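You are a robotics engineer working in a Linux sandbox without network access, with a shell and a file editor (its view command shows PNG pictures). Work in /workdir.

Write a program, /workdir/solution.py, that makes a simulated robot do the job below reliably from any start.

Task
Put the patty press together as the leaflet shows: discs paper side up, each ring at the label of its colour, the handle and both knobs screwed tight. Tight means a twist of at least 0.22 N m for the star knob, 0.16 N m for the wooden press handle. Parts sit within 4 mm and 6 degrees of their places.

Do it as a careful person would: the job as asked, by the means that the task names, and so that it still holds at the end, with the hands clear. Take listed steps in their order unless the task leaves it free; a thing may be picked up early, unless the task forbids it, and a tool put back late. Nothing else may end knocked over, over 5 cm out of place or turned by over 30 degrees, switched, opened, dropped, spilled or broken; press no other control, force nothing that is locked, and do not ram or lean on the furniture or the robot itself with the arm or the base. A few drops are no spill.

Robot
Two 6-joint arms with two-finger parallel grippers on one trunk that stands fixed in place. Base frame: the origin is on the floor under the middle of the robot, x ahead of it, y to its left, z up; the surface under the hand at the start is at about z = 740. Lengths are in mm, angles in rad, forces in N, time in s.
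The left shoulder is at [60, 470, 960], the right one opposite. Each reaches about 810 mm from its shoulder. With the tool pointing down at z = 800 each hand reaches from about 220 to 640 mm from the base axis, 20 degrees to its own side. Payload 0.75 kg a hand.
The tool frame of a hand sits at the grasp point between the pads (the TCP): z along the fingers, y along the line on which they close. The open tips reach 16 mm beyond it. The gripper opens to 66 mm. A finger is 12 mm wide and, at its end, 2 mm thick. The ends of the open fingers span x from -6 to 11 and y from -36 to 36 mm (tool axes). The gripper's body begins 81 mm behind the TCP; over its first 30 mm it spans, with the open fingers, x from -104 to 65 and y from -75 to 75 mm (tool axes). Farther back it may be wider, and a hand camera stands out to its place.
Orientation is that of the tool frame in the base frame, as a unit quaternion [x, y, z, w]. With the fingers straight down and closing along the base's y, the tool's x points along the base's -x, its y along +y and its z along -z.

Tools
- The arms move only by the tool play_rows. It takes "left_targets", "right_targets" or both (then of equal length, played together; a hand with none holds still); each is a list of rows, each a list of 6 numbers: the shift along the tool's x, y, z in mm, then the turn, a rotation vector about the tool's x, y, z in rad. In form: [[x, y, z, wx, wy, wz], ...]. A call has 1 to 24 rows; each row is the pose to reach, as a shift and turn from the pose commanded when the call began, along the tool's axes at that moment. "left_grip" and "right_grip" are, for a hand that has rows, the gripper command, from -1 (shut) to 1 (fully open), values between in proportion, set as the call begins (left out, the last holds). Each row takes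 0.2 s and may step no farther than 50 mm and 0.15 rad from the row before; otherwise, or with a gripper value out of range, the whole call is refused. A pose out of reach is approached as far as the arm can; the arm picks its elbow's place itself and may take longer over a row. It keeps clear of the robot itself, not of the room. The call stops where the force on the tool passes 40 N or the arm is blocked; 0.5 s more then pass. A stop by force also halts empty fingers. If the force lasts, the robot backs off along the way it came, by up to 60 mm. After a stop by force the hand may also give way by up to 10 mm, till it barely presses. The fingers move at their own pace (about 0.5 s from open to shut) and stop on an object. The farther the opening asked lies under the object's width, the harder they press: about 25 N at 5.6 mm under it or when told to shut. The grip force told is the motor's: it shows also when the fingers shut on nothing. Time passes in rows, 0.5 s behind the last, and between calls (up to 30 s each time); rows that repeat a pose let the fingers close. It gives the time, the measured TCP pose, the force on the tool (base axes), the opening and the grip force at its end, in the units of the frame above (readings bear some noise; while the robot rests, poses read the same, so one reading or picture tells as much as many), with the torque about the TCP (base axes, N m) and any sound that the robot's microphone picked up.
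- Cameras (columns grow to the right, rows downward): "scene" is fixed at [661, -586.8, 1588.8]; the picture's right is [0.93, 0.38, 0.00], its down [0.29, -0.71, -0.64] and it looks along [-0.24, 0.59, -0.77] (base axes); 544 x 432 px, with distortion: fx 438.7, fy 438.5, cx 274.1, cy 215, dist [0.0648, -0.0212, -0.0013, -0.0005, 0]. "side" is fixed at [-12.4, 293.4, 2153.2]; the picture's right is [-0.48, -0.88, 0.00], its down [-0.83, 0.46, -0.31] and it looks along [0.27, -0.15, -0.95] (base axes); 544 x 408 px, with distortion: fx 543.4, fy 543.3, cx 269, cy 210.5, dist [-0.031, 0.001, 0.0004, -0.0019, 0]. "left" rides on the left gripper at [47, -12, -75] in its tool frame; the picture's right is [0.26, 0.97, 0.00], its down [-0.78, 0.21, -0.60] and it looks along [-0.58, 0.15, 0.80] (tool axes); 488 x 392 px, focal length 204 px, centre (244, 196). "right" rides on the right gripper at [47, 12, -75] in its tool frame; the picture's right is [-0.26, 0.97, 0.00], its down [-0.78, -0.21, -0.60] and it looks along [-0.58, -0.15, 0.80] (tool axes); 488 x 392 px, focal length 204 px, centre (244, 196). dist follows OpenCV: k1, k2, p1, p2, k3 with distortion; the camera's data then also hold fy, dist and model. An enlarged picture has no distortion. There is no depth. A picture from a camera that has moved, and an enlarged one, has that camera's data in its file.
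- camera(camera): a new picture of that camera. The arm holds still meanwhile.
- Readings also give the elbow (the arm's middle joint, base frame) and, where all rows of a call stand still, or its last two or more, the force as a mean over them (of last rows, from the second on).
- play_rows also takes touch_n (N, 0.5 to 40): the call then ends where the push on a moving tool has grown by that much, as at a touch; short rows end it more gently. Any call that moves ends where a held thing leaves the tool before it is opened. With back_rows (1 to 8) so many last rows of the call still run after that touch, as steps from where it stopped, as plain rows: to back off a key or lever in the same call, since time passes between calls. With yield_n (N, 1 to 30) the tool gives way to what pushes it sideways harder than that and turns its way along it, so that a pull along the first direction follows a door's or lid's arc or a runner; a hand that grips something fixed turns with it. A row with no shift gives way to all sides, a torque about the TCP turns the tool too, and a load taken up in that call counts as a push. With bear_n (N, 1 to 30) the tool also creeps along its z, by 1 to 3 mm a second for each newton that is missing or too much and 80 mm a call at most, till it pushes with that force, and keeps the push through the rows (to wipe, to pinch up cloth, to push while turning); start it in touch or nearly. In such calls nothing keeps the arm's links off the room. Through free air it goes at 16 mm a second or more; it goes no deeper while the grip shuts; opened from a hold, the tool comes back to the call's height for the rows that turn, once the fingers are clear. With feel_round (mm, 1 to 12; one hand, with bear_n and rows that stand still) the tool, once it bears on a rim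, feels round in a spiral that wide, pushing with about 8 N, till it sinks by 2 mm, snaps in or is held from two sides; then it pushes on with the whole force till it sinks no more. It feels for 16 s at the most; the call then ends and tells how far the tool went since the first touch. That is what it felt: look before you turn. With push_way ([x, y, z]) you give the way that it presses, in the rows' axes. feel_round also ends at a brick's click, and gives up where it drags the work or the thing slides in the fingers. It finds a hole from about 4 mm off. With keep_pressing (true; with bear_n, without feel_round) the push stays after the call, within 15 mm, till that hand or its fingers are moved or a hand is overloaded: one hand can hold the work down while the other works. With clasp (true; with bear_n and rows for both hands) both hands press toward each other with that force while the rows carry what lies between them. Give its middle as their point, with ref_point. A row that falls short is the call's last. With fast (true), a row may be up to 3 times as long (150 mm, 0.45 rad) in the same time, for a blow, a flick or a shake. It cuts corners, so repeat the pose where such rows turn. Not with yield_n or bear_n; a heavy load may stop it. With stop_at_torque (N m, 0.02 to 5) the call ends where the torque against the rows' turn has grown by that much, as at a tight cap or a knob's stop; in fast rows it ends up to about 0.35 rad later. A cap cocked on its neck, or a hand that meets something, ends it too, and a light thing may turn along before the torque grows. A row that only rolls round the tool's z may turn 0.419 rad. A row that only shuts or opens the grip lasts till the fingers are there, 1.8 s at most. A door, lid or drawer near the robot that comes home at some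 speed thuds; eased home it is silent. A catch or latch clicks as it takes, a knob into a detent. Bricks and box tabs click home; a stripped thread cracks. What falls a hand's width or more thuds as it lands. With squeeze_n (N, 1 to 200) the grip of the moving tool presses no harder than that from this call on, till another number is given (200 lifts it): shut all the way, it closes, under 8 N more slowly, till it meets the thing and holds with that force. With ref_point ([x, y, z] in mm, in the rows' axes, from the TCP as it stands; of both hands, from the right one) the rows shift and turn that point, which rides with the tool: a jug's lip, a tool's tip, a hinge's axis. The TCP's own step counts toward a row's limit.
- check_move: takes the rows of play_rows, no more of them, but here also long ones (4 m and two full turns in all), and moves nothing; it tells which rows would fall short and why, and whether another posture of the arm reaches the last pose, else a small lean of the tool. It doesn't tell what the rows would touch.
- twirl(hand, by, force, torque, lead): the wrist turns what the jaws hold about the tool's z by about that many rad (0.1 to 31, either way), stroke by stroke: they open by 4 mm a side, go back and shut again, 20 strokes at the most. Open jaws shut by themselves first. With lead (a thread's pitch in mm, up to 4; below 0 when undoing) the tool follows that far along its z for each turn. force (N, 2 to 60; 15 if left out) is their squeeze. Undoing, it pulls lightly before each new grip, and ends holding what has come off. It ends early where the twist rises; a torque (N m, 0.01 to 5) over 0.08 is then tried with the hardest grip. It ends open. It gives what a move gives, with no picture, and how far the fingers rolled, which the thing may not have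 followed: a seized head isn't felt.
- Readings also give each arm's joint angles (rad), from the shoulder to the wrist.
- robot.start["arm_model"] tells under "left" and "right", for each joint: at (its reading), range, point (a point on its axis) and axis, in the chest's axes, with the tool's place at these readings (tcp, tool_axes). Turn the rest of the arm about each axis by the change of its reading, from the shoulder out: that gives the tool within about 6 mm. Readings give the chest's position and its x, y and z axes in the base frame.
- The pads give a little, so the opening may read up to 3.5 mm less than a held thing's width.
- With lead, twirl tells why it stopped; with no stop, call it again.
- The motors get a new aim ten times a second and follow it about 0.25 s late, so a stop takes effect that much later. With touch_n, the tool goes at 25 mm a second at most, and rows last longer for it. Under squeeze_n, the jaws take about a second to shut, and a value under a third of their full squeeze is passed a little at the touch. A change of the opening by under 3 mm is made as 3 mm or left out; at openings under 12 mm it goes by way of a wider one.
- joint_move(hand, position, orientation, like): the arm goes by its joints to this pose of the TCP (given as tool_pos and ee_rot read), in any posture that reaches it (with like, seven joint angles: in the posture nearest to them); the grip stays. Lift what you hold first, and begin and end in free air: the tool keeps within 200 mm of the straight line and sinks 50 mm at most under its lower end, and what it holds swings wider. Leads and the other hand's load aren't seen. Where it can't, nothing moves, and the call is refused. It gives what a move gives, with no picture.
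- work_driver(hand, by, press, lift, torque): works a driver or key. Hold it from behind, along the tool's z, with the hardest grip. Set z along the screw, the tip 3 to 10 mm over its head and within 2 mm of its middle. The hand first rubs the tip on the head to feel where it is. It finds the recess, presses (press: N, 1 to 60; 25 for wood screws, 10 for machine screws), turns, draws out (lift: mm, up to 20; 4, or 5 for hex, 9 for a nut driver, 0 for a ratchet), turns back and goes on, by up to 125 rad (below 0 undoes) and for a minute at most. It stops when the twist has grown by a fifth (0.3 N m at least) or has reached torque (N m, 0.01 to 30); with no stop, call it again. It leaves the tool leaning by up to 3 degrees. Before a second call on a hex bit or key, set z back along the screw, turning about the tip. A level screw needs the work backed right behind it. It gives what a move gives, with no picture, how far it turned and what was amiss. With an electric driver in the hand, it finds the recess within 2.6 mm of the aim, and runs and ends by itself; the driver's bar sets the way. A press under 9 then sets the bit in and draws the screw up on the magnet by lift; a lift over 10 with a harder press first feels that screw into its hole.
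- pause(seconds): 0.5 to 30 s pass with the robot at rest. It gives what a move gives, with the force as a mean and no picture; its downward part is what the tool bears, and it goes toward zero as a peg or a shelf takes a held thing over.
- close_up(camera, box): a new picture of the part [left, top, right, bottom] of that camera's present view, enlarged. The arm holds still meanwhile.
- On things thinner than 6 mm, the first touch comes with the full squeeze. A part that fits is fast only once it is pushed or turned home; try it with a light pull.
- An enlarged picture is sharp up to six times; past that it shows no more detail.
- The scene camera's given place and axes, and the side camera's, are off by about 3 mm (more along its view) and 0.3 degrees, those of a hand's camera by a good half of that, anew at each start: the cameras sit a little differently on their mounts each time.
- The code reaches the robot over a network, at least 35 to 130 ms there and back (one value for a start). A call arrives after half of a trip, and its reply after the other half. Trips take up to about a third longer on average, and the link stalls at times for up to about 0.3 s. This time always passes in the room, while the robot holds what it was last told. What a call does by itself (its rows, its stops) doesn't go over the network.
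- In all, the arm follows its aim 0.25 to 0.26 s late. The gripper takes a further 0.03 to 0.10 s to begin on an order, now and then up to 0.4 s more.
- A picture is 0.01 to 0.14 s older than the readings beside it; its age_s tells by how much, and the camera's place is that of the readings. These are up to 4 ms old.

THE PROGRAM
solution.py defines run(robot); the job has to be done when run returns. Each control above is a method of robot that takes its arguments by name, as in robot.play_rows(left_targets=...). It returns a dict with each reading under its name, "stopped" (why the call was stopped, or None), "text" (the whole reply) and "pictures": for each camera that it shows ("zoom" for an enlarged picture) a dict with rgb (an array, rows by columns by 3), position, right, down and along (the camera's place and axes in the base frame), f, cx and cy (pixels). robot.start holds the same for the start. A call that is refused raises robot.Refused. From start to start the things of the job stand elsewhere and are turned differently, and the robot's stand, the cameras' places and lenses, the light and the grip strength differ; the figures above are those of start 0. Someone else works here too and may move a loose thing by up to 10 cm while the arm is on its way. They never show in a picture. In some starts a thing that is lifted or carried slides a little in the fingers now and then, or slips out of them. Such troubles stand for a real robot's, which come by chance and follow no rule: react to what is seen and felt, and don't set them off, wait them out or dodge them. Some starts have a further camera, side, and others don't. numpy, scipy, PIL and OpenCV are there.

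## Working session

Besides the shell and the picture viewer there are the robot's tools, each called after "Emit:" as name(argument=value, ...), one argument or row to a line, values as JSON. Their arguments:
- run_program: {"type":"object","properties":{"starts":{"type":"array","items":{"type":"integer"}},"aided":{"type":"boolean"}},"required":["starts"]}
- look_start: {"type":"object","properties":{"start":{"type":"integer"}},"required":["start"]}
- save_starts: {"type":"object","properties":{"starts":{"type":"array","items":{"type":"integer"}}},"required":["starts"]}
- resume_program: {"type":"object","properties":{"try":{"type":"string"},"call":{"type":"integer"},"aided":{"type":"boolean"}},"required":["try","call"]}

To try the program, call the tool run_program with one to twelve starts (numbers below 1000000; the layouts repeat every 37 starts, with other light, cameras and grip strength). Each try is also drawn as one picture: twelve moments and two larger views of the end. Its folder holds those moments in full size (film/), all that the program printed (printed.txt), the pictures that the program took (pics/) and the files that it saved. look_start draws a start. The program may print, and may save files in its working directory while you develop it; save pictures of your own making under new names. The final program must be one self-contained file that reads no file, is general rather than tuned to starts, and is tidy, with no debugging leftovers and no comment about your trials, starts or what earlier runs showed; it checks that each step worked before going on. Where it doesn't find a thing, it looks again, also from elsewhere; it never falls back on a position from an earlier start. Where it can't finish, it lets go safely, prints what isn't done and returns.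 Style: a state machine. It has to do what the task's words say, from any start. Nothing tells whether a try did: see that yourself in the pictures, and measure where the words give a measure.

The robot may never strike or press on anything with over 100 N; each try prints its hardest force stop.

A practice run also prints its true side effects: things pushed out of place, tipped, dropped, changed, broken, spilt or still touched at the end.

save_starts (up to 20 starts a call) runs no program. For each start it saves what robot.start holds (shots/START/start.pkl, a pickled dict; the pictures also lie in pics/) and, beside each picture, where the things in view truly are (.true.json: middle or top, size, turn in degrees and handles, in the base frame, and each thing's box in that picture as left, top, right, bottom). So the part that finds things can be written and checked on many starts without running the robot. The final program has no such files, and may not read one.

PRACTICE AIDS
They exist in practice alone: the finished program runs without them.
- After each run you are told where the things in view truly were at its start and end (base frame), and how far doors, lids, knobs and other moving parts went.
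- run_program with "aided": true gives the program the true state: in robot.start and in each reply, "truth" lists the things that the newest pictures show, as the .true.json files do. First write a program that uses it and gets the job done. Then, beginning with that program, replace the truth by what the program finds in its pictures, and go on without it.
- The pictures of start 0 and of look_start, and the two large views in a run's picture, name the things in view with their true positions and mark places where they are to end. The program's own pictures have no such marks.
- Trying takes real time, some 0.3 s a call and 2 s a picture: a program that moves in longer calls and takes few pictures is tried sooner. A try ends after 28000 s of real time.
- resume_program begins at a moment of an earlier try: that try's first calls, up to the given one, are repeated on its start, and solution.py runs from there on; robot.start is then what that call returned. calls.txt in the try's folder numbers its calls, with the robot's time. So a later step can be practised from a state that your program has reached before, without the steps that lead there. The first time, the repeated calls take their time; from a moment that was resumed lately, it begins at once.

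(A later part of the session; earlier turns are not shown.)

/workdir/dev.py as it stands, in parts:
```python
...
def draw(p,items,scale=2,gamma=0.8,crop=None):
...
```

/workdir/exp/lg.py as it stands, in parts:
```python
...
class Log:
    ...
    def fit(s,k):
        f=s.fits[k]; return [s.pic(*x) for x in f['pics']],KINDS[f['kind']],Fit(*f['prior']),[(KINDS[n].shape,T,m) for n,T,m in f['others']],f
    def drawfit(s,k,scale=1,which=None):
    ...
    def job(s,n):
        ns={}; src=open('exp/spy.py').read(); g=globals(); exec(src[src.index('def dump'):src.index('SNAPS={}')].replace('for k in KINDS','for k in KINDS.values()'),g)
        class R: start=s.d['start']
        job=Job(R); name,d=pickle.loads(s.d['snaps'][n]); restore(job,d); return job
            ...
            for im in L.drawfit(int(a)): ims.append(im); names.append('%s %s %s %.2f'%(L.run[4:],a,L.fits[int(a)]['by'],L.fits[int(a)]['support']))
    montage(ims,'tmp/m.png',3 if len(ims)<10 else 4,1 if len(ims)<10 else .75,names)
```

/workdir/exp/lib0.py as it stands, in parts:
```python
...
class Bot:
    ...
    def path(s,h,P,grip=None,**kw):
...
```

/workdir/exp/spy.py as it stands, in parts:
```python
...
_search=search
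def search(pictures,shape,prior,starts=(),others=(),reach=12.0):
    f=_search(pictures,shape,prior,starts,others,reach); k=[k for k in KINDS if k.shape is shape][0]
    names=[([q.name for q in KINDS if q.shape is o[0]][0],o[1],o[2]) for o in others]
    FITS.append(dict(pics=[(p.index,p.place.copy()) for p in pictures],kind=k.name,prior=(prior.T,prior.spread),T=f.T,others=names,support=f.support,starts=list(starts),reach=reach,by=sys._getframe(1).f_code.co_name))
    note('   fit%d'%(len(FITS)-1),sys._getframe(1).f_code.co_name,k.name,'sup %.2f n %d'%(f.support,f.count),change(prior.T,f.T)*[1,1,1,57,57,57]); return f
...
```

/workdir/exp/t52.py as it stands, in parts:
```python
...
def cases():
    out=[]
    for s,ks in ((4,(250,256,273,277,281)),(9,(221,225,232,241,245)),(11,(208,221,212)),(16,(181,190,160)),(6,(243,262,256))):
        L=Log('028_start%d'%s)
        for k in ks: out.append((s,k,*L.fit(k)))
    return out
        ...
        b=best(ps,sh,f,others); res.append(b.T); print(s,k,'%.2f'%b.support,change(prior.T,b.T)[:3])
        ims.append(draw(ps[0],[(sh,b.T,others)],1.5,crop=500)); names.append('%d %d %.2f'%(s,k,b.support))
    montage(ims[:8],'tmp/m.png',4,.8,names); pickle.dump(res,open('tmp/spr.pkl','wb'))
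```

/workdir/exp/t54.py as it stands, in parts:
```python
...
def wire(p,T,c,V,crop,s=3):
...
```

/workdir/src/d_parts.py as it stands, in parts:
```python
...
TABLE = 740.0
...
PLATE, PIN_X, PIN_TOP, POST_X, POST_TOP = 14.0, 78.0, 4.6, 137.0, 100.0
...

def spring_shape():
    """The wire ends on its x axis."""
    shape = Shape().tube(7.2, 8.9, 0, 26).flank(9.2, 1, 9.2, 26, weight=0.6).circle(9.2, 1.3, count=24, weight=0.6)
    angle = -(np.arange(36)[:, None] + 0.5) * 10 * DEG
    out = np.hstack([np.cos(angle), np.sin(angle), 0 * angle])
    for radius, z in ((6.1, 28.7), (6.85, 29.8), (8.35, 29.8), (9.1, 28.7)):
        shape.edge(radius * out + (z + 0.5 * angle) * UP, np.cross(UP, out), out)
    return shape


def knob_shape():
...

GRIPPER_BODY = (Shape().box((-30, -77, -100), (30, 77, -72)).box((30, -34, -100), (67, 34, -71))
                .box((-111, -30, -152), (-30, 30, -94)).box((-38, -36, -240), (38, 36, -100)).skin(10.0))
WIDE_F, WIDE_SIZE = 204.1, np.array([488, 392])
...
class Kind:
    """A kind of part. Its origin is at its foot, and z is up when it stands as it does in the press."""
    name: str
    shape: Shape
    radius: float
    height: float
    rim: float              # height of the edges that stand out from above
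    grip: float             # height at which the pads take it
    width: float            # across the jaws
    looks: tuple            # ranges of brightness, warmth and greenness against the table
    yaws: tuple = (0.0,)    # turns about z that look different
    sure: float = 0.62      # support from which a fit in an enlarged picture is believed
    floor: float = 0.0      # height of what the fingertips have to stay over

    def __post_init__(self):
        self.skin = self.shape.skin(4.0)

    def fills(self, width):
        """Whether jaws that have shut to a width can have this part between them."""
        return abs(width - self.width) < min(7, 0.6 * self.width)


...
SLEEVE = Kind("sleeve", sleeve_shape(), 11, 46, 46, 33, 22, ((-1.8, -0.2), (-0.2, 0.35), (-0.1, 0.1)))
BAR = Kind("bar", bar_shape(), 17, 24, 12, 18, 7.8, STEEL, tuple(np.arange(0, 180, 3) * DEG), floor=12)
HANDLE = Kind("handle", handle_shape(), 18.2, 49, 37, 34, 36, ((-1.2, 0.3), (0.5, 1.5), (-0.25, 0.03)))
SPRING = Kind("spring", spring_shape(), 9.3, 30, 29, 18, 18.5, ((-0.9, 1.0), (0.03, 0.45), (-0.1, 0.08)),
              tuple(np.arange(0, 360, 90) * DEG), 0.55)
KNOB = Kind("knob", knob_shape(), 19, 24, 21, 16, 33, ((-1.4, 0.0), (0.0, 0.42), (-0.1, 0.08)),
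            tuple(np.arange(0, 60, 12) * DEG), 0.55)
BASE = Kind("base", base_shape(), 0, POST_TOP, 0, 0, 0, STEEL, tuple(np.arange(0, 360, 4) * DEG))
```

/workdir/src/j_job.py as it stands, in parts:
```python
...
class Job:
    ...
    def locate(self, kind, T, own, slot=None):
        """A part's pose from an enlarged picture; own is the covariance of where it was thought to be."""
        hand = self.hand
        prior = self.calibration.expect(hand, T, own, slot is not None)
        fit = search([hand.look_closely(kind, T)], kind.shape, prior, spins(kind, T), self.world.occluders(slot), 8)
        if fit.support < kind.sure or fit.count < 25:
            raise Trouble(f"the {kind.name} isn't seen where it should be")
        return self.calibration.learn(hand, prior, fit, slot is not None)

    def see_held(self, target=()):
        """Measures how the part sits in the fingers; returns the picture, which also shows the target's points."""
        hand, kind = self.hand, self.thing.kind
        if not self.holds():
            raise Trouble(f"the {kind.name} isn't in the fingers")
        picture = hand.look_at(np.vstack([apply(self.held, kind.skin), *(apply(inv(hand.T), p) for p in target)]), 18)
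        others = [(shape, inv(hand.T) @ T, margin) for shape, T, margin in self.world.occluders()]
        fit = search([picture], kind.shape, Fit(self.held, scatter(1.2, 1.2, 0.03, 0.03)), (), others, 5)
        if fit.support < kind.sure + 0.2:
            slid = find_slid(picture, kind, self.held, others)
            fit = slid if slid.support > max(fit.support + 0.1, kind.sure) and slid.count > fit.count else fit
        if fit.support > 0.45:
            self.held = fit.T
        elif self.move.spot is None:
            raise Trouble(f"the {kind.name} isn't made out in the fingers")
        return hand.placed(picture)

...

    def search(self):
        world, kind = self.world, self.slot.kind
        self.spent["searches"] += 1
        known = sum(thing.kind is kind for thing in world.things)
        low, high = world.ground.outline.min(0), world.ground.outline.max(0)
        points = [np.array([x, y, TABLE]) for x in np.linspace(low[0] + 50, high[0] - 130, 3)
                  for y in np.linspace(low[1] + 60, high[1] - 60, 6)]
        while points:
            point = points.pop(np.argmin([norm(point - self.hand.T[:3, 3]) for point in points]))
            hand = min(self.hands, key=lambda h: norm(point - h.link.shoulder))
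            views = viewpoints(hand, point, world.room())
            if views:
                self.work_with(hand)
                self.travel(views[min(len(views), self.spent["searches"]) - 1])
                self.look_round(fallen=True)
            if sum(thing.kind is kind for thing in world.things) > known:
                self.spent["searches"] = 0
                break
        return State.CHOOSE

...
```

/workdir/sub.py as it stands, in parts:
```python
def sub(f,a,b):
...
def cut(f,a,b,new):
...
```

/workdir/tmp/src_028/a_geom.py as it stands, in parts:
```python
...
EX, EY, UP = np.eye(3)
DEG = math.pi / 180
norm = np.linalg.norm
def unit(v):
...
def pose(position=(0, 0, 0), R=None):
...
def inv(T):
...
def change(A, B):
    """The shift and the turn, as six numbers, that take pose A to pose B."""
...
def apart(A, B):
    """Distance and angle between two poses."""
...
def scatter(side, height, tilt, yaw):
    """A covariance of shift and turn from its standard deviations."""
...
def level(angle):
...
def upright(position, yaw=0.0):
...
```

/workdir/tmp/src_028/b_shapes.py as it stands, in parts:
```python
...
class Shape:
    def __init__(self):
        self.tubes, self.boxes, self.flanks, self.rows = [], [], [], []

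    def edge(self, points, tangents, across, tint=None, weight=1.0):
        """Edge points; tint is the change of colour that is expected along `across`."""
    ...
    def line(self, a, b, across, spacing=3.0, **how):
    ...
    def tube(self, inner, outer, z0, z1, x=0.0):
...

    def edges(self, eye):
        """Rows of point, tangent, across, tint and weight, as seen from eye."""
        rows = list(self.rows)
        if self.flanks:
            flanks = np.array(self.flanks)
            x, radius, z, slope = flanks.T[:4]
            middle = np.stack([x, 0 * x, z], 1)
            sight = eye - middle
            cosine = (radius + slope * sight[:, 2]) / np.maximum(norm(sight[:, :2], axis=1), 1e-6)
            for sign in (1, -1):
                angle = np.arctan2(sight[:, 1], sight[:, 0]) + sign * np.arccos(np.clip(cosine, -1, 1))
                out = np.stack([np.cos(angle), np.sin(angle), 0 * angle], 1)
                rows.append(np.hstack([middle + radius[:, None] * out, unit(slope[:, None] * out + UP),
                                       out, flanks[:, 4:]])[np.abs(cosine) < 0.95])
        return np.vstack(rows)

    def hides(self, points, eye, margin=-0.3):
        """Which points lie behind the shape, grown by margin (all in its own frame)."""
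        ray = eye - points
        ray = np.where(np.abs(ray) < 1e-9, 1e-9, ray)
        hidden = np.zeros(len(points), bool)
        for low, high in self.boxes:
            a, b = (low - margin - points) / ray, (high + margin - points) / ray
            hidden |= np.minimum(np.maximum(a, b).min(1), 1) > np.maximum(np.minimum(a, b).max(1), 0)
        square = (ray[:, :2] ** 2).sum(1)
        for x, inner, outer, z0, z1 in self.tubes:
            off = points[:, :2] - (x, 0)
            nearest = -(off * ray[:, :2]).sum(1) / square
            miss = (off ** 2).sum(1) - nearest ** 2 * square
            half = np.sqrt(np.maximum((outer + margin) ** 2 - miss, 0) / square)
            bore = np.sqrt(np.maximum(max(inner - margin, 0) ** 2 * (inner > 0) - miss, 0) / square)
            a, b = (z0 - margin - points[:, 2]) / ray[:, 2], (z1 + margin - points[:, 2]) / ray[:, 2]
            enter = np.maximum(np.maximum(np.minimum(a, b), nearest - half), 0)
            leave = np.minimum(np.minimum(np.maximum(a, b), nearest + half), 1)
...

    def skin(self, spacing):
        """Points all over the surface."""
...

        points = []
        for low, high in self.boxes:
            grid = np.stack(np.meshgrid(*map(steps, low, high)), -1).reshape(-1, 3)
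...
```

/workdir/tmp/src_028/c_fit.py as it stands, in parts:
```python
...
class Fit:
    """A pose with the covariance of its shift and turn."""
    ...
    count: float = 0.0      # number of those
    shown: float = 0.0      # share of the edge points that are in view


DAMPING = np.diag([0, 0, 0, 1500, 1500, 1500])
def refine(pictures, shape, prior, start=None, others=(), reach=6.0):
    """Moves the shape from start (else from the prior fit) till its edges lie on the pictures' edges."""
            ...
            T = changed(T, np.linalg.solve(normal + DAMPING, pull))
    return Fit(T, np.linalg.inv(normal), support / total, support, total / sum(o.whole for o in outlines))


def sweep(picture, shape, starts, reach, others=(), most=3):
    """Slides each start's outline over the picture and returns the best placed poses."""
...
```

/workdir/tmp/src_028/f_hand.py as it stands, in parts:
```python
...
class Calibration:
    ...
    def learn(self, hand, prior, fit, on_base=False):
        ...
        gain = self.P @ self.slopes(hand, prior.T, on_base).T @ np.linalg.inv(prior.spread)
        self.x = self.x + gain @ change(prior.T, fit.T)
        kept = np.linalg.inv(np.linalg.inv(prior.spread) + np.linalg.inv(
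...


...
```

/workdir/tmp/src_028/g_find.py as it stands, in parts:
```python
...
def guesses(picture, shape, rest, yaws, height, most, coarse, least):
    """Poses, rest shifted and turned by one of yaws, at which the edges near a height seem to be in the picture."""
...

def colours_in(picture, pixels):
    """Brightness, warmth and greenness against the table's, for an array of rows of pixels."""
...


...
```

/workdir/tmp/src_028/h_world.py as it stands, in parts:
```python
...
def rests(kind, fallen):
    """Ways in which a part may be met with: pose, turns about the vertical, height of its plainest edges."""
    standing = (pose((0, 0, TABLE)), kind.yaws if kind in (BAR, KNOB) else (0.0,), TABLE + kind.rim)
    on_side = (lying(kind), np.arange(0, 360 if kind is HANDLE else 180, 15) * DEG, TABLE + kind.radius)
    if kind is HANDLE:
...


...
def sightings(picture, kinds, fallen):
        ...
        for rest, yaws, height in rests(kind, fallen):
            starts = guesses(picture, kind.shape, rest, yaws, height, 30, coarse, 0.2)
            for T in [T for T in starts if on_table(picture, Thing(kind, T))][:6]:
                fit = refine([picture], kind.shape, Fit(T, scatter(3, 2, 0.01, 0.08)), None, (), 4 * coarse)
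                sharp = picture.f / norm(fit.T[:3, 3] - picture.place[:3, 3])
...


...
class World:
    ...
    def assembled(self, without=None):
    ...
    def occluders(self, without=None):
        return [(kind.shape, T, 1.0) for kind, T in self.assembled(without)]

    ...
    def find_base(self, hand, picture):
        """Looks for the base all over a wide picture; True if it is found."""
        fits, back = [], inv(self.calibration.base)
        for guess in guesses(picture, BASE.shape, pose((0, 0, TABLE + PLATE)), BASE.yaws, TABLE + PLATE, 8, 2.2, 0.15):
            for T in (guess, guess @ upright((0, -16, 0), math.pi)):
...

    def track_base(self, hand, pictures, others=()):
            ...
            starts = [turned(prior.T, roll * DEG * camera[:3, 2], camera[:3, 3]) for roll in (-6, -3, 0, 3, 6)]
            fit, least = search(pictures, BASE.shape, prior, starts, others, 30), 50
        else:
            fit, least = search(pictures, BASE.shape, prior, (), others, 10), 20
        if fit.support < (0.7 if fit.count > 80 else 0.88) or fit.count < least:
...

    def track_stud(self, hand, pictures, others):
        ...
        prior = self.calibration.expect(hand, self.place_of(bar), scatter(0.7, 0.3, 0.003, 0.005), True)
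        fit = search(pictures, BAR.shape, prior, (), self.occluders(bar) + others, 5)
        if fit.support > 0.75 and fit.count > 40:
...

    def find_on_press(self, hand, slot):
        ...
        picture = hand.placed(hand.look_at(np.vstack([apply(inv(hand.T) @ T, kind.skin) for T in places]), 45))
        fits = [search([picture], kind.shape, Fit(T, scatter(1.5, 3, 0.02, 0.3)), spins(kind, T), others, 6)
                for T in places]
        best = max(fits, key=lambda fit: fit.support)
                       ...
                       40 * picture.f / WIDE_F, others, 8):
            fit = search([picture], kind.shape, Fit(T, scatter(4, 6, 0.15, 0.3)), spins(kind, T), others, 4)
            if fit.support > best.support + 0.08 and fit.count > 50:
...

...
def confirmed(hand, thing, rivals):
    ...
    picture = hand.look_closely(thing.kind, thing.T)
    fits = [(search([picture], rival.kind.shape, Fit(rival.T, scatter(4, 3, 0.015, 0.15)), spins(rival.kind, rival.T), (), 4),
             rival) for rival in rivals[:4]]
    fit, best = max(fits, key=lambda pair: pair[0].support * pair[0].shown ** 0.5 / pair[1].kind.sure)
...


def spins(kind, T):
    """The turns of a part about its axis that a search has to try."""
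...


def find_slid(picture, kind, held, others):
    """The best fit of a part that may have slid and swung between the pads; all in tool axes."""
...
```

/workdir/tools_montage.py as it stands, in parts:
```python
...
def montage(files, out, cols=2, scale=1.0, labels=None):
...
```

```bash
cd /workdir && grep -n "search(\|spins(" src/*.py exp/spy.py | grep -v "def search(self" && cat > tmp/ed.py <<'E'
from sub import *
f='b_shapes.py'
sub(f,"self.tubes, self.boxes, self.flanks, self.rows = [], [], [], []","self.tubes, self.boxes, self.wires, self.flanks, self.rows = [], [], [], [], []")
sub(f,'''    def edges(self, eye):
''','''    def wire(self, path, radius, twist):
        """A six-sided wire along a path, with its ridges as edges."""
        normal, angles, corners = np.cross(path[1] - path[0], UP), twist + np.arange(6)[:, None] * 60 * DEG, []
        for point, tangent in zip(path, unit(np.gradient(path, axis=0))):
            normal = unit(normal - tangent * (normal @ tangent))
            corners.append(point + radius * (np.cos(angles) * normal + np.sin(angles) * np.cross(tangent, normal)))
        starts, steps = np.vstack(corners[:-1]), np.vstack(np.diff(corners, axis=0))
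        self.wires.append((np.vstack(np.linspace(path[:-1], path[1:], 3, endpoint=False)), radius, np.vstack(corners)))
        return self.edge(starts + steps / 2, unit(steps), starts - np.repeat(path[:-1], 6, axis=0))

    def edges(self, eye):
''')
sub(f,'''        square = (ray[:, :2] ** 2).sum(1)
''','''        for core, radius, _ in self.wires:
            ahead = unit(ray) @ core.T - (unit(ray) * points).sum(1, keepdims=True)
            square = (points ** 2).sum(1, keepdims=True) - 2 * points @ core.T + (core ** 2).sum(1)
            hidden |= ((ahead > 0) & (square - ahead ** 2 < (radius + 0.15 + margin) ** 2)).any(1)
        square = (ray[:, :2] ** 2).sum(1)
''')
sub(f,'''        points = []
        for low, high in self.boxes:''','''        points = [corners for _, _, corners in self.wires]
        for low, high in self.boxes:''')
f='d_parts.py'
sub(f,'''def spring_shape():
    """The wire ends on its x axis."""
''','''def spring_shape():
    """Six turns of wire, which end on its x axis."""
    turns = np.arange(6 * 14 + 1) / 14
    heights = np.interp(turns, (0, 0.8, 5.2, 6), (1.5, 2.48, 27.52, 28.5))
    return Shape().wire(np.array([7.77 * level(2 * math.pi * t) + z * UP for t, z in zip(turns, heights)]), 1.5, -0.13)


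def far_spring_shape():
    """The spring as it looks where its coils can't be told apart."""
''')
sub(f,'''    floor: float = 0.0      # height of what the fingertips have to stay over

    def __post_init__(self):
        self.skin = self.shape.skin(4.0)
''','''    floor: float = 0.0      # height of what the fingertips have to stay over
    far: Shape = None       # its shape in wide pictures

    def __post_init__(self):
        self.skin, self.far = self.shape.skin(4.0), self.far or self.shape
''')
sub(f,"tuple(np.arange(0, 360, 90) * DEG), 0.55)","tuple(np.arange(28) * math.pi / 14), 0.55, far=far_spring_shape())")
f='g_find.py'
cut(f,'def search(','def colours_in','''def search(pictures, shape, prior, others, reach, yaws=(0.0,), starts=None):
    """The best fit within about reach pixels of the unenlarged picture; the prior may be off by any of yaws."""
    spun = [prior.T @ upright((0, 0, 0), yaw) for yaw in yaws]
    starts = [prior.T] + sweep(pictures[0], shape, starts or spun, reach * pictures[0].f / WIDE_F, others, 3 + len(yaws) // 8)
    return max((refine(pictures, shape, Fit(min(spun, key=lambda P: apart(P, T)[1]), prior.spread), T, others, 8.0)
                for T in starts), key=lambda fit: fit.count)


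''')
f='c_fit.py'
sub(f,'''    shown: float = 0.0      # share of the edge points that are in view
''','''    shown: float = 0.0      # share of the edge points that are in view
    moved: np.ndarray = None    # shift and turn from the prior
''')
sub(f,"support, total / sum(o.whole for o in outlines))","support, total / sum(o.whole for o in outlines),\n               change(prior.T, T))")
sub('f_hand.py',"gain @ change(prior.T, fit.T)","gain @ fit.moved")
f='h_world.py'
sub(f,"guesses(picture, kind.shape, rest, yaws, height, 30","guesses(picture, kind.far, rest, yaws, height, 30")
sub(f,"fit = refine([picture], kind.shape, Fit(T, scatter(3, 2, 0.01, 0.08))","fit = refine([picture], kind.far, Fit(T, scatter(3, 2, 0.01, 0.08))")
sub(f,"search(pictures, BASE.shape, prior, starts, others, 30), 50","search(pictures, BASE.shape, prior, others, 30, starts=starts), 50")
sub(f,"search(pictures, BASE.shape, prior, (), others, 10), 20","search(pictures, BASE.shape, prior, others, 10), 20")
sub(f,"search(pictures, BAR.shape, prior, (), self.occluders(bar) + others, 5)","search(pictures, BAR.shape, prior, self.occluders(bar) + others, 5)")
sub(f,'''Fit(T, scatter(1.5, 3, 0.02, 0.3)), spins(kind, T), others, 6)
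                for T in places]''','''Fit(T, scatter(1.5, 3, 0.02, 0.3)), others, 6, kind.yaws) for T in places]''')
sub(f,"spins(kind, T), others, 4)","others, 4, kind.yaws)")
sub(f,'''spins(rival.kind, rival.T), (), 4),
             rival) for rival in rivals[:4]]''','''(), 4, rival.kind.yaws),
             rival) for rival in rivals[:4]]''')
cut(f,'def spins(','def find_slid','')
sub(f,'''    standing = (pose((0, 0, TABLE)), kind.yaws if kind in (BAR, KNOB) else (0.0,), TABLE + kind.rim)
''','''    yaws = {BAR: np.arange(0, 180, 3) * DEG, KNOB: KNOB.yaws}.get(kind, (0.0,))
    standing = (pose((0, 0, TABLE)), yaws, TABLE + kind.rim)
''')
sub(f,'''        fits, back = [], inv(self.calibration.base)
''','''        fits, back, yaws = [], inv(self.calibration.base), np.arange(0, 360, 4) * DEG
''')
sub(f,"BASE.yaws, TABLE + PLATE","yaws, TABLE + PLATE")
f='d_parts.py'
sub(f,"STEEL, tuple(np.arange(0, 180, 3) * DEG), floor=12)","STEEL, floor=12)")
sub(f,"STEEL, tuple(np.arange(0, 360, 4) * DEG))","STEEL)")
sub(f,"# turns about z that look different","# turns about z that a search has to try")
f='j_job.py'
sub(f,"prior, spins(kind, T), self.world.occluders(slot), 8)","prior, self.world.occluders(slot), 8, kind.yaws)")
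sub(f,"scatter(1.2, 1.2, 0.03, 0.03)), (), others, 5)","scatter(1.2, 1.2, 0.03, 0.03)), others, 5, kind.yaws)")
s=open('exp/spy.py').read()
s=s.replace("def search(pictures,shape,prior,starts=(),others=(),reach=12.0):\n    f=_search(pictures,shape,prior,starts,others,reach)","def search(pictures,shape,prior,others,reach,yaws=(0.0,),starts=None):\n    f=_search(pictures,shape,prior,others,reach,yaws,starts)").replace("starts=list(starts),","starts=starts,")
open('exp/spy.py','w').write(s)
E
./py tmp/ed.py; cat > exp/t57.py <<'E'
from lg import *
import time
ims=[];names=[];rows=[]
for s in (4,5,6,9,11,12,13,16):
    L=Log('028_start%d'%s)
    for k,f in enumerate(L.fits):
        if f['kind']=='spring' and f['by'] in sys.argv[1:]:
            ps,kind,prior,others,f=L.fit(k); t=time.time(); b=search(ps,kind.shape,prior,others,f['reach'],kind.yaws)
            el=abs(unit(b.T[:3,3]-ps[0].place[:3,3])@b.T[:3,2])
            rows.append((b.support,s,k,f['by'],f['support'],b.count,change(f['T'],b.T)[:3],b.moved*[1,1,1,57,57,57] if b.moved is not None else 0,el,time.time()-t,draw(ps[0],[(kind.shape,b.T,others)],1)))
rows.sort(key=lambda r:r[0]); np.set_printoptions(precision=1)
for r in rows[:16]: print('%.2f'%r[0],*r[1:4],'old %.2f n %d'%r[4:6],r[6],r[7],'el %.2f %.1fs'%r[8:10])
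print(len(rows),np.percentile([r[0] for r in rows],[10,25,50,75,90]).round(2).tolist())
montage([r[-1] for r in rows[:12]],'tmp/m.png',4,.8,['%d %d %.2f'%(r[1],r[2],r[0]) for r in rows[:12]])
E
./py exp/t57.py locate
```

```text
src/g_find.py:53:def search(pictures, shape, prior, starts=(), others=(), reach=12.0):
src/h_world.py:206:            fit, least = search(pictures, BASE.shape, prior, starts, others, 30), 50
src/h_world.py:208:            fit, least = search(pictures, BASE.shape, prior, (), others, 10), 20
src/h_world.py:220:        fit = search(pictures, BAR.shape, prior, (), self.occluders(bar) + others, 5)
src/h_world.py:231:        fits = [search([picture], kind.shape, Fit(T, scatter(1.5, 3, 0.02, 0.3)), spins(kind, T), others, 6)
src/h_world.py:237:            fit = search([picture], kind.shape, Fit(T, scatter(4, 6, 0.15, 0.3)), spins(kind, T), others, 4)
src/h_world.py:291:    fits = [(search([picture], rival.kind.shape, Fit(rival.T, scatter(4, 3, 0.015, 0.15)), spins(rival.kind, rival.T), (), 4),
src/h_world.py:299:def spins(kind, T):
src/j_job.py:144:        fit = search([hand.look_closely(kind, T)], kind.shape, prior, spins(kind, T), self.world.occluders(slot), 8)
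src/j_job.py:156:        fit = search([picture], kind.shape, Fit(self.held, scatter(1.2, 1.2, 0.03, 0.03)), (), others, 5)
exp/spy.py:51:def search(pictures,shape,prior,starts=(),others=(),reach=12.0):
exp/spy.py:52:    f=_search(pictures,shape,prior,starts,others,reach); k=[k for k in KINDS if k.shape is shape][0]
0.17 4 269 locate old 0.21 n 32 [-2.  -1.9  0.1] [ 1.4 -2.   0.3  0.  -0.2 -0.5] el 0.80 0.4s
0.41 6 250 locate old 0.46 n 87 [ 0.6  0.2 -0.3] [ 1.1 -0.6 -0.7 -0.6 -0.5 -1. ] el 0.70 0.4s
0.42 13 211 locate old 0.76 n 67 [3.7 2.5 2.5] [ 3.8  3.7  3.2  0.4 -1.4 -0.7] el 0.98 0.5s
0.44 5 276 locate old 0.69 n 68 [-3.2 -2.   1.6] [-2.6 -2.6  1.3  0.1  1.  -0.1] el 0.99 0.5s
0.45 6 283 locate old 0.77 n 64 [-0.4 -1.5 -1.2] [ 0.1 -0.4  0.2 -1.3  0.  -0.3] el 1.00 0.5s
0.48 9 262 locate old 0.77 n 73 [-0.4 -0.3  0.5] [-1.1  0.1  2.9  0.1  1.1 -0. ] el 0.99 0.5s
0.49 16 179 locate old 0.62 n 82 [-1.3 -0.8  3.6] [-0.2 -0.6  4.   0.2 -0.6 -2.9] el 0.94 0.4s
0.50 9 239 locate old 0.86 n 75 [ 0.  -0.2 -1.2] [ 1.3  0.1 -0.3 -0.3 -1.7 -0.2] el 0.99 0.4s
0.51 11 198 locate old 0.65 n 79 [ 0.2  0.4 -0.5] [ 0.9  0.7  1.   0.2  0.  -0.4] el 0.99 0.5s
0.52 12 208 locate old 0.56 n 93 [-1.7  1.9  3. ] [-3.1  1.4  2.3  0.1  0.4  0. ] el 0.86 0.4s
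0.52 6 243 locate old 0.51 n 112 [-0.3  3.9  0.7] [-1.3  3.1  2.1 -0.1  0.2  3.5] el 0.66 0.4s
0.54 16 202 locate old 0.75 n 75 [ 0.3 -0.3  0.5] [ 0.5  0.3  0.3 -0.7 -0.4  0.8] el 0.99 0.5s
0.54 13 190 locate old 0.65 n 90 [-0.7 -0.4  1. ] [-1.6 -0.9  2.4 -0.2  0.2  1.9] el 0.96 0.4s
0.54 11 205 locate old 0.79 n 83 [-1.3  2.9  3.9] [-0.6  3.9  5.5  1.3  0.2 -0.4] el 0.99 0.5s
0.55 16 164 locate old 0.55 n 86 [-0.3  0.3  1.9] [-0.8  0.9  1.2  0.1 -0.2  0.2] el 0.98 0.5s
0.56 12 215 locate old 0.43 n 97 [-0.9  0.3  3.9] [-0.5  1.3  1.4  0.1  0.4  0.9] el 0.90 0.4s
68 [0.5, 0.59, 0.65, 0.7, 0.72]
```

View /workdir/tmp/m.png

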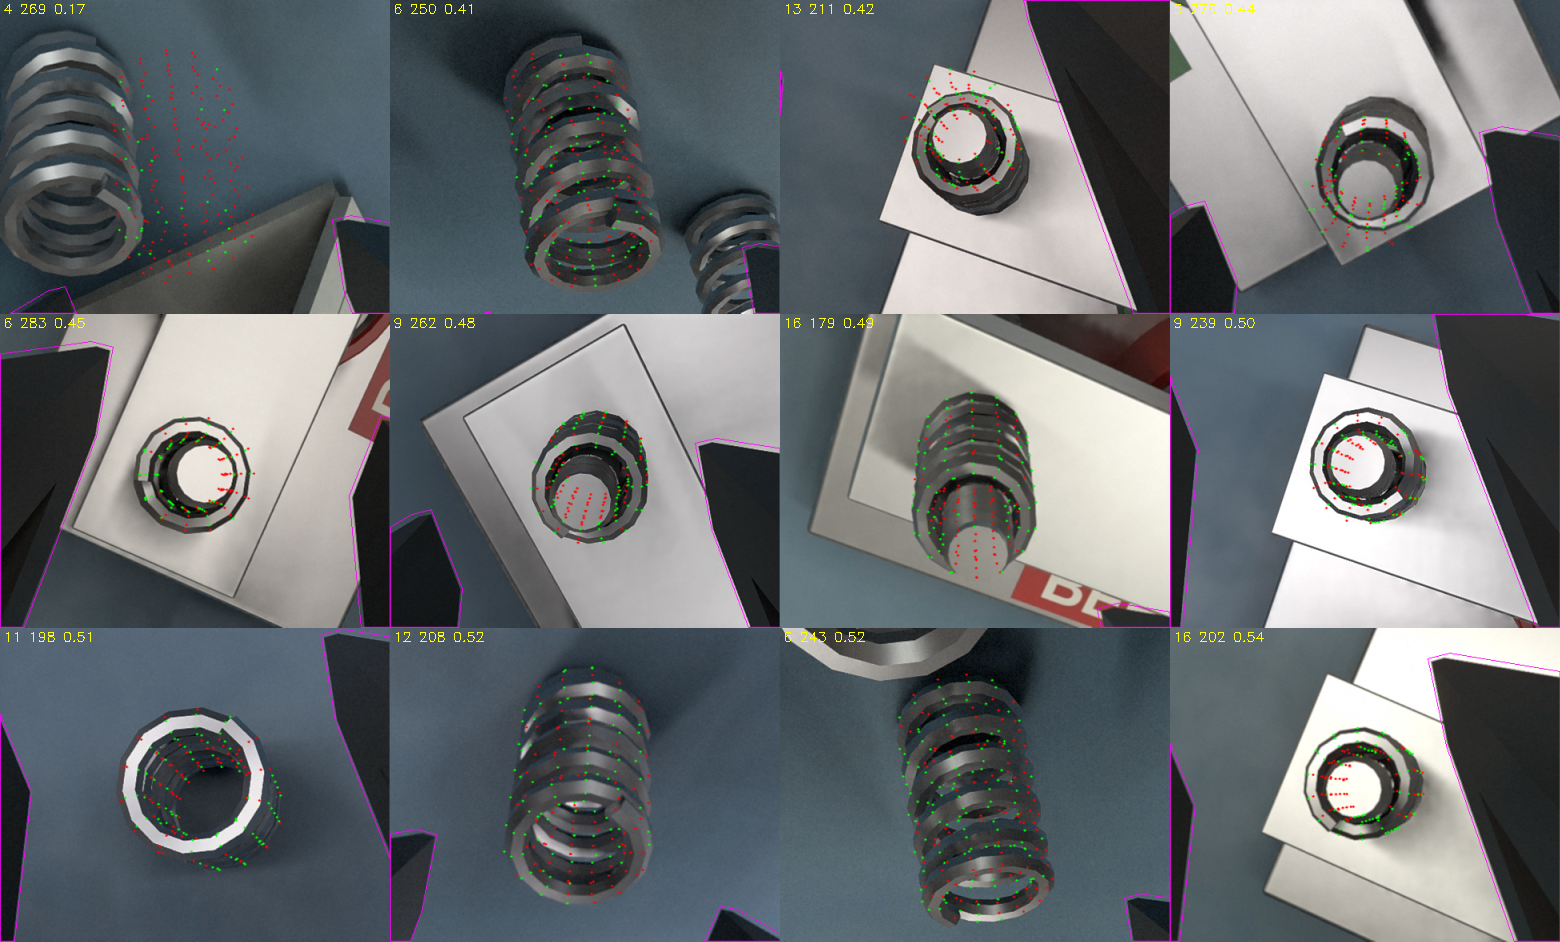

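```bash
cd /workdir && cat > tmp/ed.py <<'E'
from sub import *
f='b_shapes.py'
cut(f,'    def wire(self','    def edges(self','''    def wire(self, path, radius, twist):
        """A six-sided wire along a path; returns the corners of its section at each point."""
        normal, angles, corners = np.cross(path[1] - path[0], UP), twist + np.arange(6)[:, None] * 60 * DEG, []
        for point, tangent in zip(path, unit(np.gradient(path, axis=0))):
            normal = unit(normal - tangent * (normal @ tangent))
            corners.append(point + radius * (np.cos(angles) * normal + np.sin(angles) * np.cross(tangent, normal)))
        self.wires.append((np.vstack(np.linspace(path[:-1], path[1:], 3, endpoint=False)), radius, np.vstack(corners)))
        return np.array(corners)

''')
f='d_parts.py'
cut(f,'def spring_shape','def far_spring_shape','''def spring_shape():
    """Six turns of wire, which end on its x axis; the ridges of the top turn and those outside stand out."""
    turns = np.arange(6 * 14 + 1) / 14
    heights = np.interp(turns, (0, 0.8, 5.2, 6), (1.5, 2.48, 27.52, 28.5))
    shape, path = Shape(), np.array([7.77 * level(2 * math.pi * t) + z * UP for t, z in zip(turns, heights)])
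    corners = shape.wire(path, 1.5, -0.13)
    for turn, middle, starts, ends in zip(turns, path, corners, corners[1:]):
        for a, b in zip(starts, ends):
            if turn >= 5 or norm(a[:2]) > 7.2:
                shape.line(a, b, a - middle, 1.0 if turn >= 5 else 3.0, weight=1.0 if turn >= 5 else 0.4)
    shape.rows = [np.vstack(shape.rows)]
    return shape


''')
sub(f,'''GRIPPER_BODY =''','''POSTS = Shape().tube(0, 4.9, 0, POST_TOP, -POST_X).tube(0, 4.9, 0, POST_TOP, POST_X)
GRIPPER_BODY =''')
sub('h_world.py',"return [(kind.shape, T, 1.0) for kind, T in self.assembled(without)]","return [(POSTS, self.calibration.base, -0.3)] + [(kind.shape, T, 1.0) for kind, T in self.assembled(without)]")
s=open('exp/spy.py').read().replace("for o in others]\n    FITS","for o in others if o[0] is not POSTS]\n    FITS"); open('exp/spy.py','w').write(s)
s=open('exp/lg.py').read().replace("for n,T,m in f['others']],f","for n,T,m in f['others']]+[(POSTS,f['pics'][0][1]@inv(s.pics[f['pics'][0][0]]['T']@s.pics[f['pics'][0][0]]['mount'])@s.pics[f['pics'][0][0]]['base'],-.3)],f"); open('exp/lg.py','w').write(s)
E
./py tmp/ed.py; ./py exp/t57.py locate
```

```text
0.18 4 269 locate old 0.21 n 43 [-2.4 -1.7 -1. ] [ 1.  -1.8 -0.8 -0.2 -0.  -0.5] el 0.80 0.6s
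0.47 6 250 locate old 0.46 n 115 [1.1 1.1 0.1] [ 1.6  0.3 -0.3 -0.2 -0.2  5.7] el 0.70 0.6s
0.55 6 243 locate old 0.51 n 137 [0.5 2.1 0. ] [-0.5  1.3  1.4 -0.1 -0.5 -3.7] el 0.65 0.6s
0.58 11 226 locate old 0.54 n 121 [ 0.3 -0.4 -1.1] [ 2.  -0.3 -0.6 -0.3 -0.1 -2.8] el 0.93 0.7s
0.61 11 198 locate old 0.65 n 116 [ 0.2  0.2 -0.9] [ 0.8  0.5  0.7 -0.  -0.  -4.1] el 0.99 0.5s
0.63 6 256 locate old 0.55 n 131 [ 0.4 -1.3 -3.7] [-0.3  0.3  0.1  0.1  0.  -5. ] el 0.94 0.6s
0.67 6 285 locate old 0.57 n 139 [-0.9 -0.   1. ] [-1.3 -0.6  2.6  0.1  0.2  3.5] el 0.94 0.6s
0.67 16 164 locate old 0.55 n 130 [-0.4  0.3  1.5] [-0.9  0.9  0.8  0.1  0.2  0.8] el 0.98 0.6s
0.68 12 208 locate old 0.56 n 152 [-1.5  1.9  2.9] [-2.9  1.4  2.2 -0.2  0.2 -1.5] el 0.86 0.5s
0.69 5 261 locate old 0.50 n 155 [-1.2  0.1  1.5] [-0.8 -0.6 -0.9 -0.1  0.5  0.8] el 0.90 0.6s
0.70 5 257 locate old 0.48 n 158 [-2.2  0.1  2.3] [-1.9 -0.8 -0.1 -0.   0.3  1. ] el 0.86 0.6s
0.71 9 262 locate old 0.77 n 126 [-0.2 -0.5 -0. ] [-0.8 -0.1  2.4 -0.5  0.8 -3.1] el 0.99 0.6s
0.71 11 221 locate old 0.38 n 167 [ 5.  -2.5  2.4] [ 4.8 -0.4  1.2  0.2  0.2 -1.6] el 0.88 0.7s
0.72 16 190 locate old 0.39 n 180 [-1.1 -1.9 -0. ] [-1.  -2.2  1.1 -0.2 -0.2  2.9] el 0.70 0.7s
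0.73 5 217 locate old 0.55 n 150 [-0.6 -0.2  1. ] [-1.9 -0.1  1.   0.1 -0.1  1.9] el 0.94 0.6s
0.74 5 269 locate old 0.58 n 144 [-0.   0.6  0.9] [-0.   0.9  1.   0.2  0.1  0.9] el 0.98 0.6s
68 [0.67, 0.74, 0.77, 0.82, 0.85]
```

View /workdir/tmp/m.png

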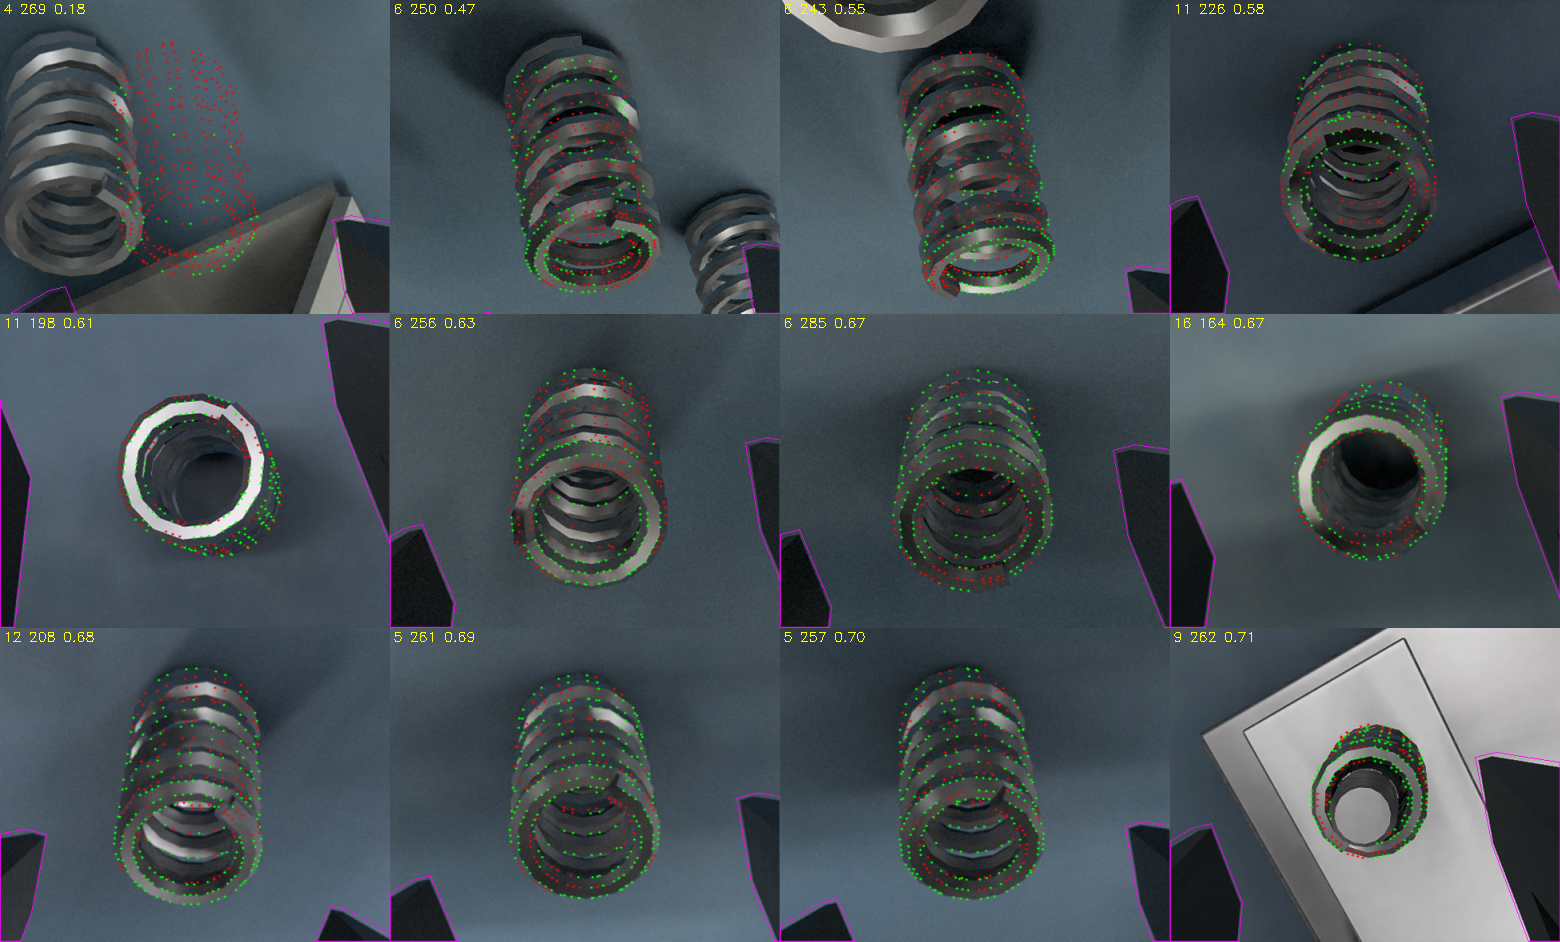

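```bash
cd /workdir && ./py exp/t57.py '<listcomp>' confirmed; cp tmp/m.png tmp/m2.png; ./py exp/t57.py see_held
```

```text
0.22 6 274 confirmed old 0.39 n 45 [ 0.3 -1.1 -1.1] [ 0.6 -2.7 -0.4 -0.  -0.1  2.3] el 0.17 0.4s
0.25 4 203 confirmed old 0.44 n 62 [-2.7 -2.8 -1.1] [-2.6 -2.7 -0.9 -0.5 -0.1  1.2] el 0.21 0.4s
0.25 13 181 confirmed old 0.32 n 60 [ 2.6  1.6 -1.9] [ 0.9  3.1 -1.5  0.1 -0.2  2.3] el 0.09 0.4s
0.25 5 241 confirmed old 0.38 n 62 [ 0.2 -1.2  4.8] [ 2.  -2.9  5.1  0.2 -0.3 -1.2] el 0.01 0.4s
0.27 6 253 confirmed old 0.41 n 59 [-2.3 -0.5 -0.5] [-1.3  0.   0.4 -0.2  0.8  3.4] el 0.14 0.4s
0.28 6 179 confirmed old 0.46 n 67 [-2.3  0.1  6.1] [-2.2 -0.   1.6  0.1  0.   1.4] el 0.04 0.4s
0.29 6 254 confirmed old 0.45 n 67 [-1.2 -0.8  1.3] [-1.7  1.3  0.3  0.1 -0.3  4.2] el 0.13 0.4s
0.30 5 22 confirmed old 0.25 n 73 [0.1 2.3 1.9] [-0.2  2.   1.2  0.4 -0.1 -0.6] el 0.71 0.4s
0.31 6 180 confirmed old 0.52 n 72 [2.9 2.8 0.1] [ 3.1  2.5 -0.1  0.1 -0.   3.6] el 0.11 0.4s
0.32 6 248 confirmed old 0.44 n 75 [ 2.4 -2.7 -0.4] [ 2.4 -0.8  0.4  0.1 -0.4  1.1] el 0.13 0.4s
0.32 6 265 confirmed old 0.39 n 80 [-1.1  0.3  1.2] [-1.1 -0.7  0.   0.1 -0.2  0.2] el 0.02 0.5s
0.33 6 247 confirmed old 0.35 n 70 [ 0.1 -5.3  3.1] [-1.6 -1.9  1.8  0.1 -0.2 -0.5] el 0.07 0.4s
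0.33 6 178 confirmed old 0.51 n 76 [0.6 2.  0.2] [ 0.1  1.4 -0.2  0.5  0.1  3.5] el 0.11 0.3s
0.35 9 7 confirmed old 0.40 n 87 [-6.8 -3.4 -6.8] [-2.2  6.7 -1.8 -0.6 -0.   1.5] el 0.64 0.4s
0.36 6 16 confirmed old 0.45 n 96 [-6.3 -2.2 -3.8] [-8.1 -1.4 -3.9  0.2 -0.5  0.3] el 0.60 0.4s
0.37 6 26 confirmed old 0.32 n 99 [-1.3 -2.1  0.6] [-0.9 -0.1 -0.4  0.2 -0.2 -0.4] el 0.57 0.4s
78 [0.31, 0.4, 0.81, 0.86, 0.89]
0.49 12 209 see_held old 0.56 n 106 [ 0.7  0.8 -1. ] [ 0.   0.8 -0.5 -0.9 -0.3  0.7] el 0.78 0.5s
0.50 12 212 see_held old 0.53 n 107 [0.3 0.2 0.1] [ 0.2  0.1  0.2 -0.3 -0.8  0.5] el 0.78 0.5s
0.51 4 264 see_held old 0.76 n 98 [-0.7  0.4  0.3] [-0.6  0.4  0.3 -0.7 -0.  -0.4] el 0.84 0.5s
0.52 12 210 see_held old 0.51 n 111 [ 0.4 -0.1  0.1] [ 0.4 -0.1  0.2 -0.1 -0.6  0.4] el 0.77 0.5s
0.54 12 234 see_held old 0.62 n 103 [-1.1  0.2  0.1] [-1.1  0.3  0.1 -0.4 -1.   0.2] el 0.82 0.6s
0.54 4 262 see_held old 0.69 n 100 [-0.7  0.4 -0. ] [-0.3  0.7 -0.3 -0.8 -0.1  1.1] el 0.84 0.6s
0.57 5 233 see_held old 0.69 n 108 [-0.6  0.5  1.1] [-0.7  0.3  0.7 -0.6 -0.5 -0.3] el 0.71 0.5s
0.57 5 232 see_held old 0.37 n 106 [ 0.6  1.9 -1.3] [ 0.6  2.  -0.9  0.6 -0.4  0.4] el 0.77 0.5s
0.58 12 236 see_held old 0.68 n 113 [-1.   0.   0.2] [-0.9 -0.   0.2  0.1 -0.8 -0.1] el 0.82 0.6s
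0.65 12 233 see_held old 0.65 n 121 [ 1.   0.2 -1.8] [ 1.5  0.1 -2.5  0.1 -0.   0.9] el 0.84 0.6s
0.67 5 235 see_held old 0.77 n 126 [ 0.8 -0.1 -0.2] [ 0.8 -0.1 -0.4 -0.3 -0.3 -0.5] el 0.73 0.5s
0.67 4 261 see_held old 0.66 n 124 [ 1.5 -0.  -2.3] [ 1.5 -0.  -3.   0.2 -0.2  2.8] el 0.86 0.6s
0.68 6 287 see_held old 0.65 n 128 [ 1.2 -0.3 -1.2] [ 1.1 -0.3 -1.1  1.2 -0.  -2.1] el 0.90 0.6s
0.68 11 238 see_held old 0.69 n 134 [ 0.8 -0.7 -1. ] [ 1.  -0.3 -1.3  1.1 -1.  -2.9] el 0.85 0.6s
0.70 11 240 see_held old 0.64 n 138 [ 0.5 -1.  -0.7] [ 0.8 -0.7 -1.   1.8 -1.2 -2.8] el 0.85 0.5s
0.72 9 256 see_held old 0.69 n 106 [ 0.6  0.2 -0.9] [-0.2  0.  -0.7  0.7  0.  -2.3] el 0.98 0.5s
62 [0.57, 0.72, 0.79, 0.83, 0.86]
```

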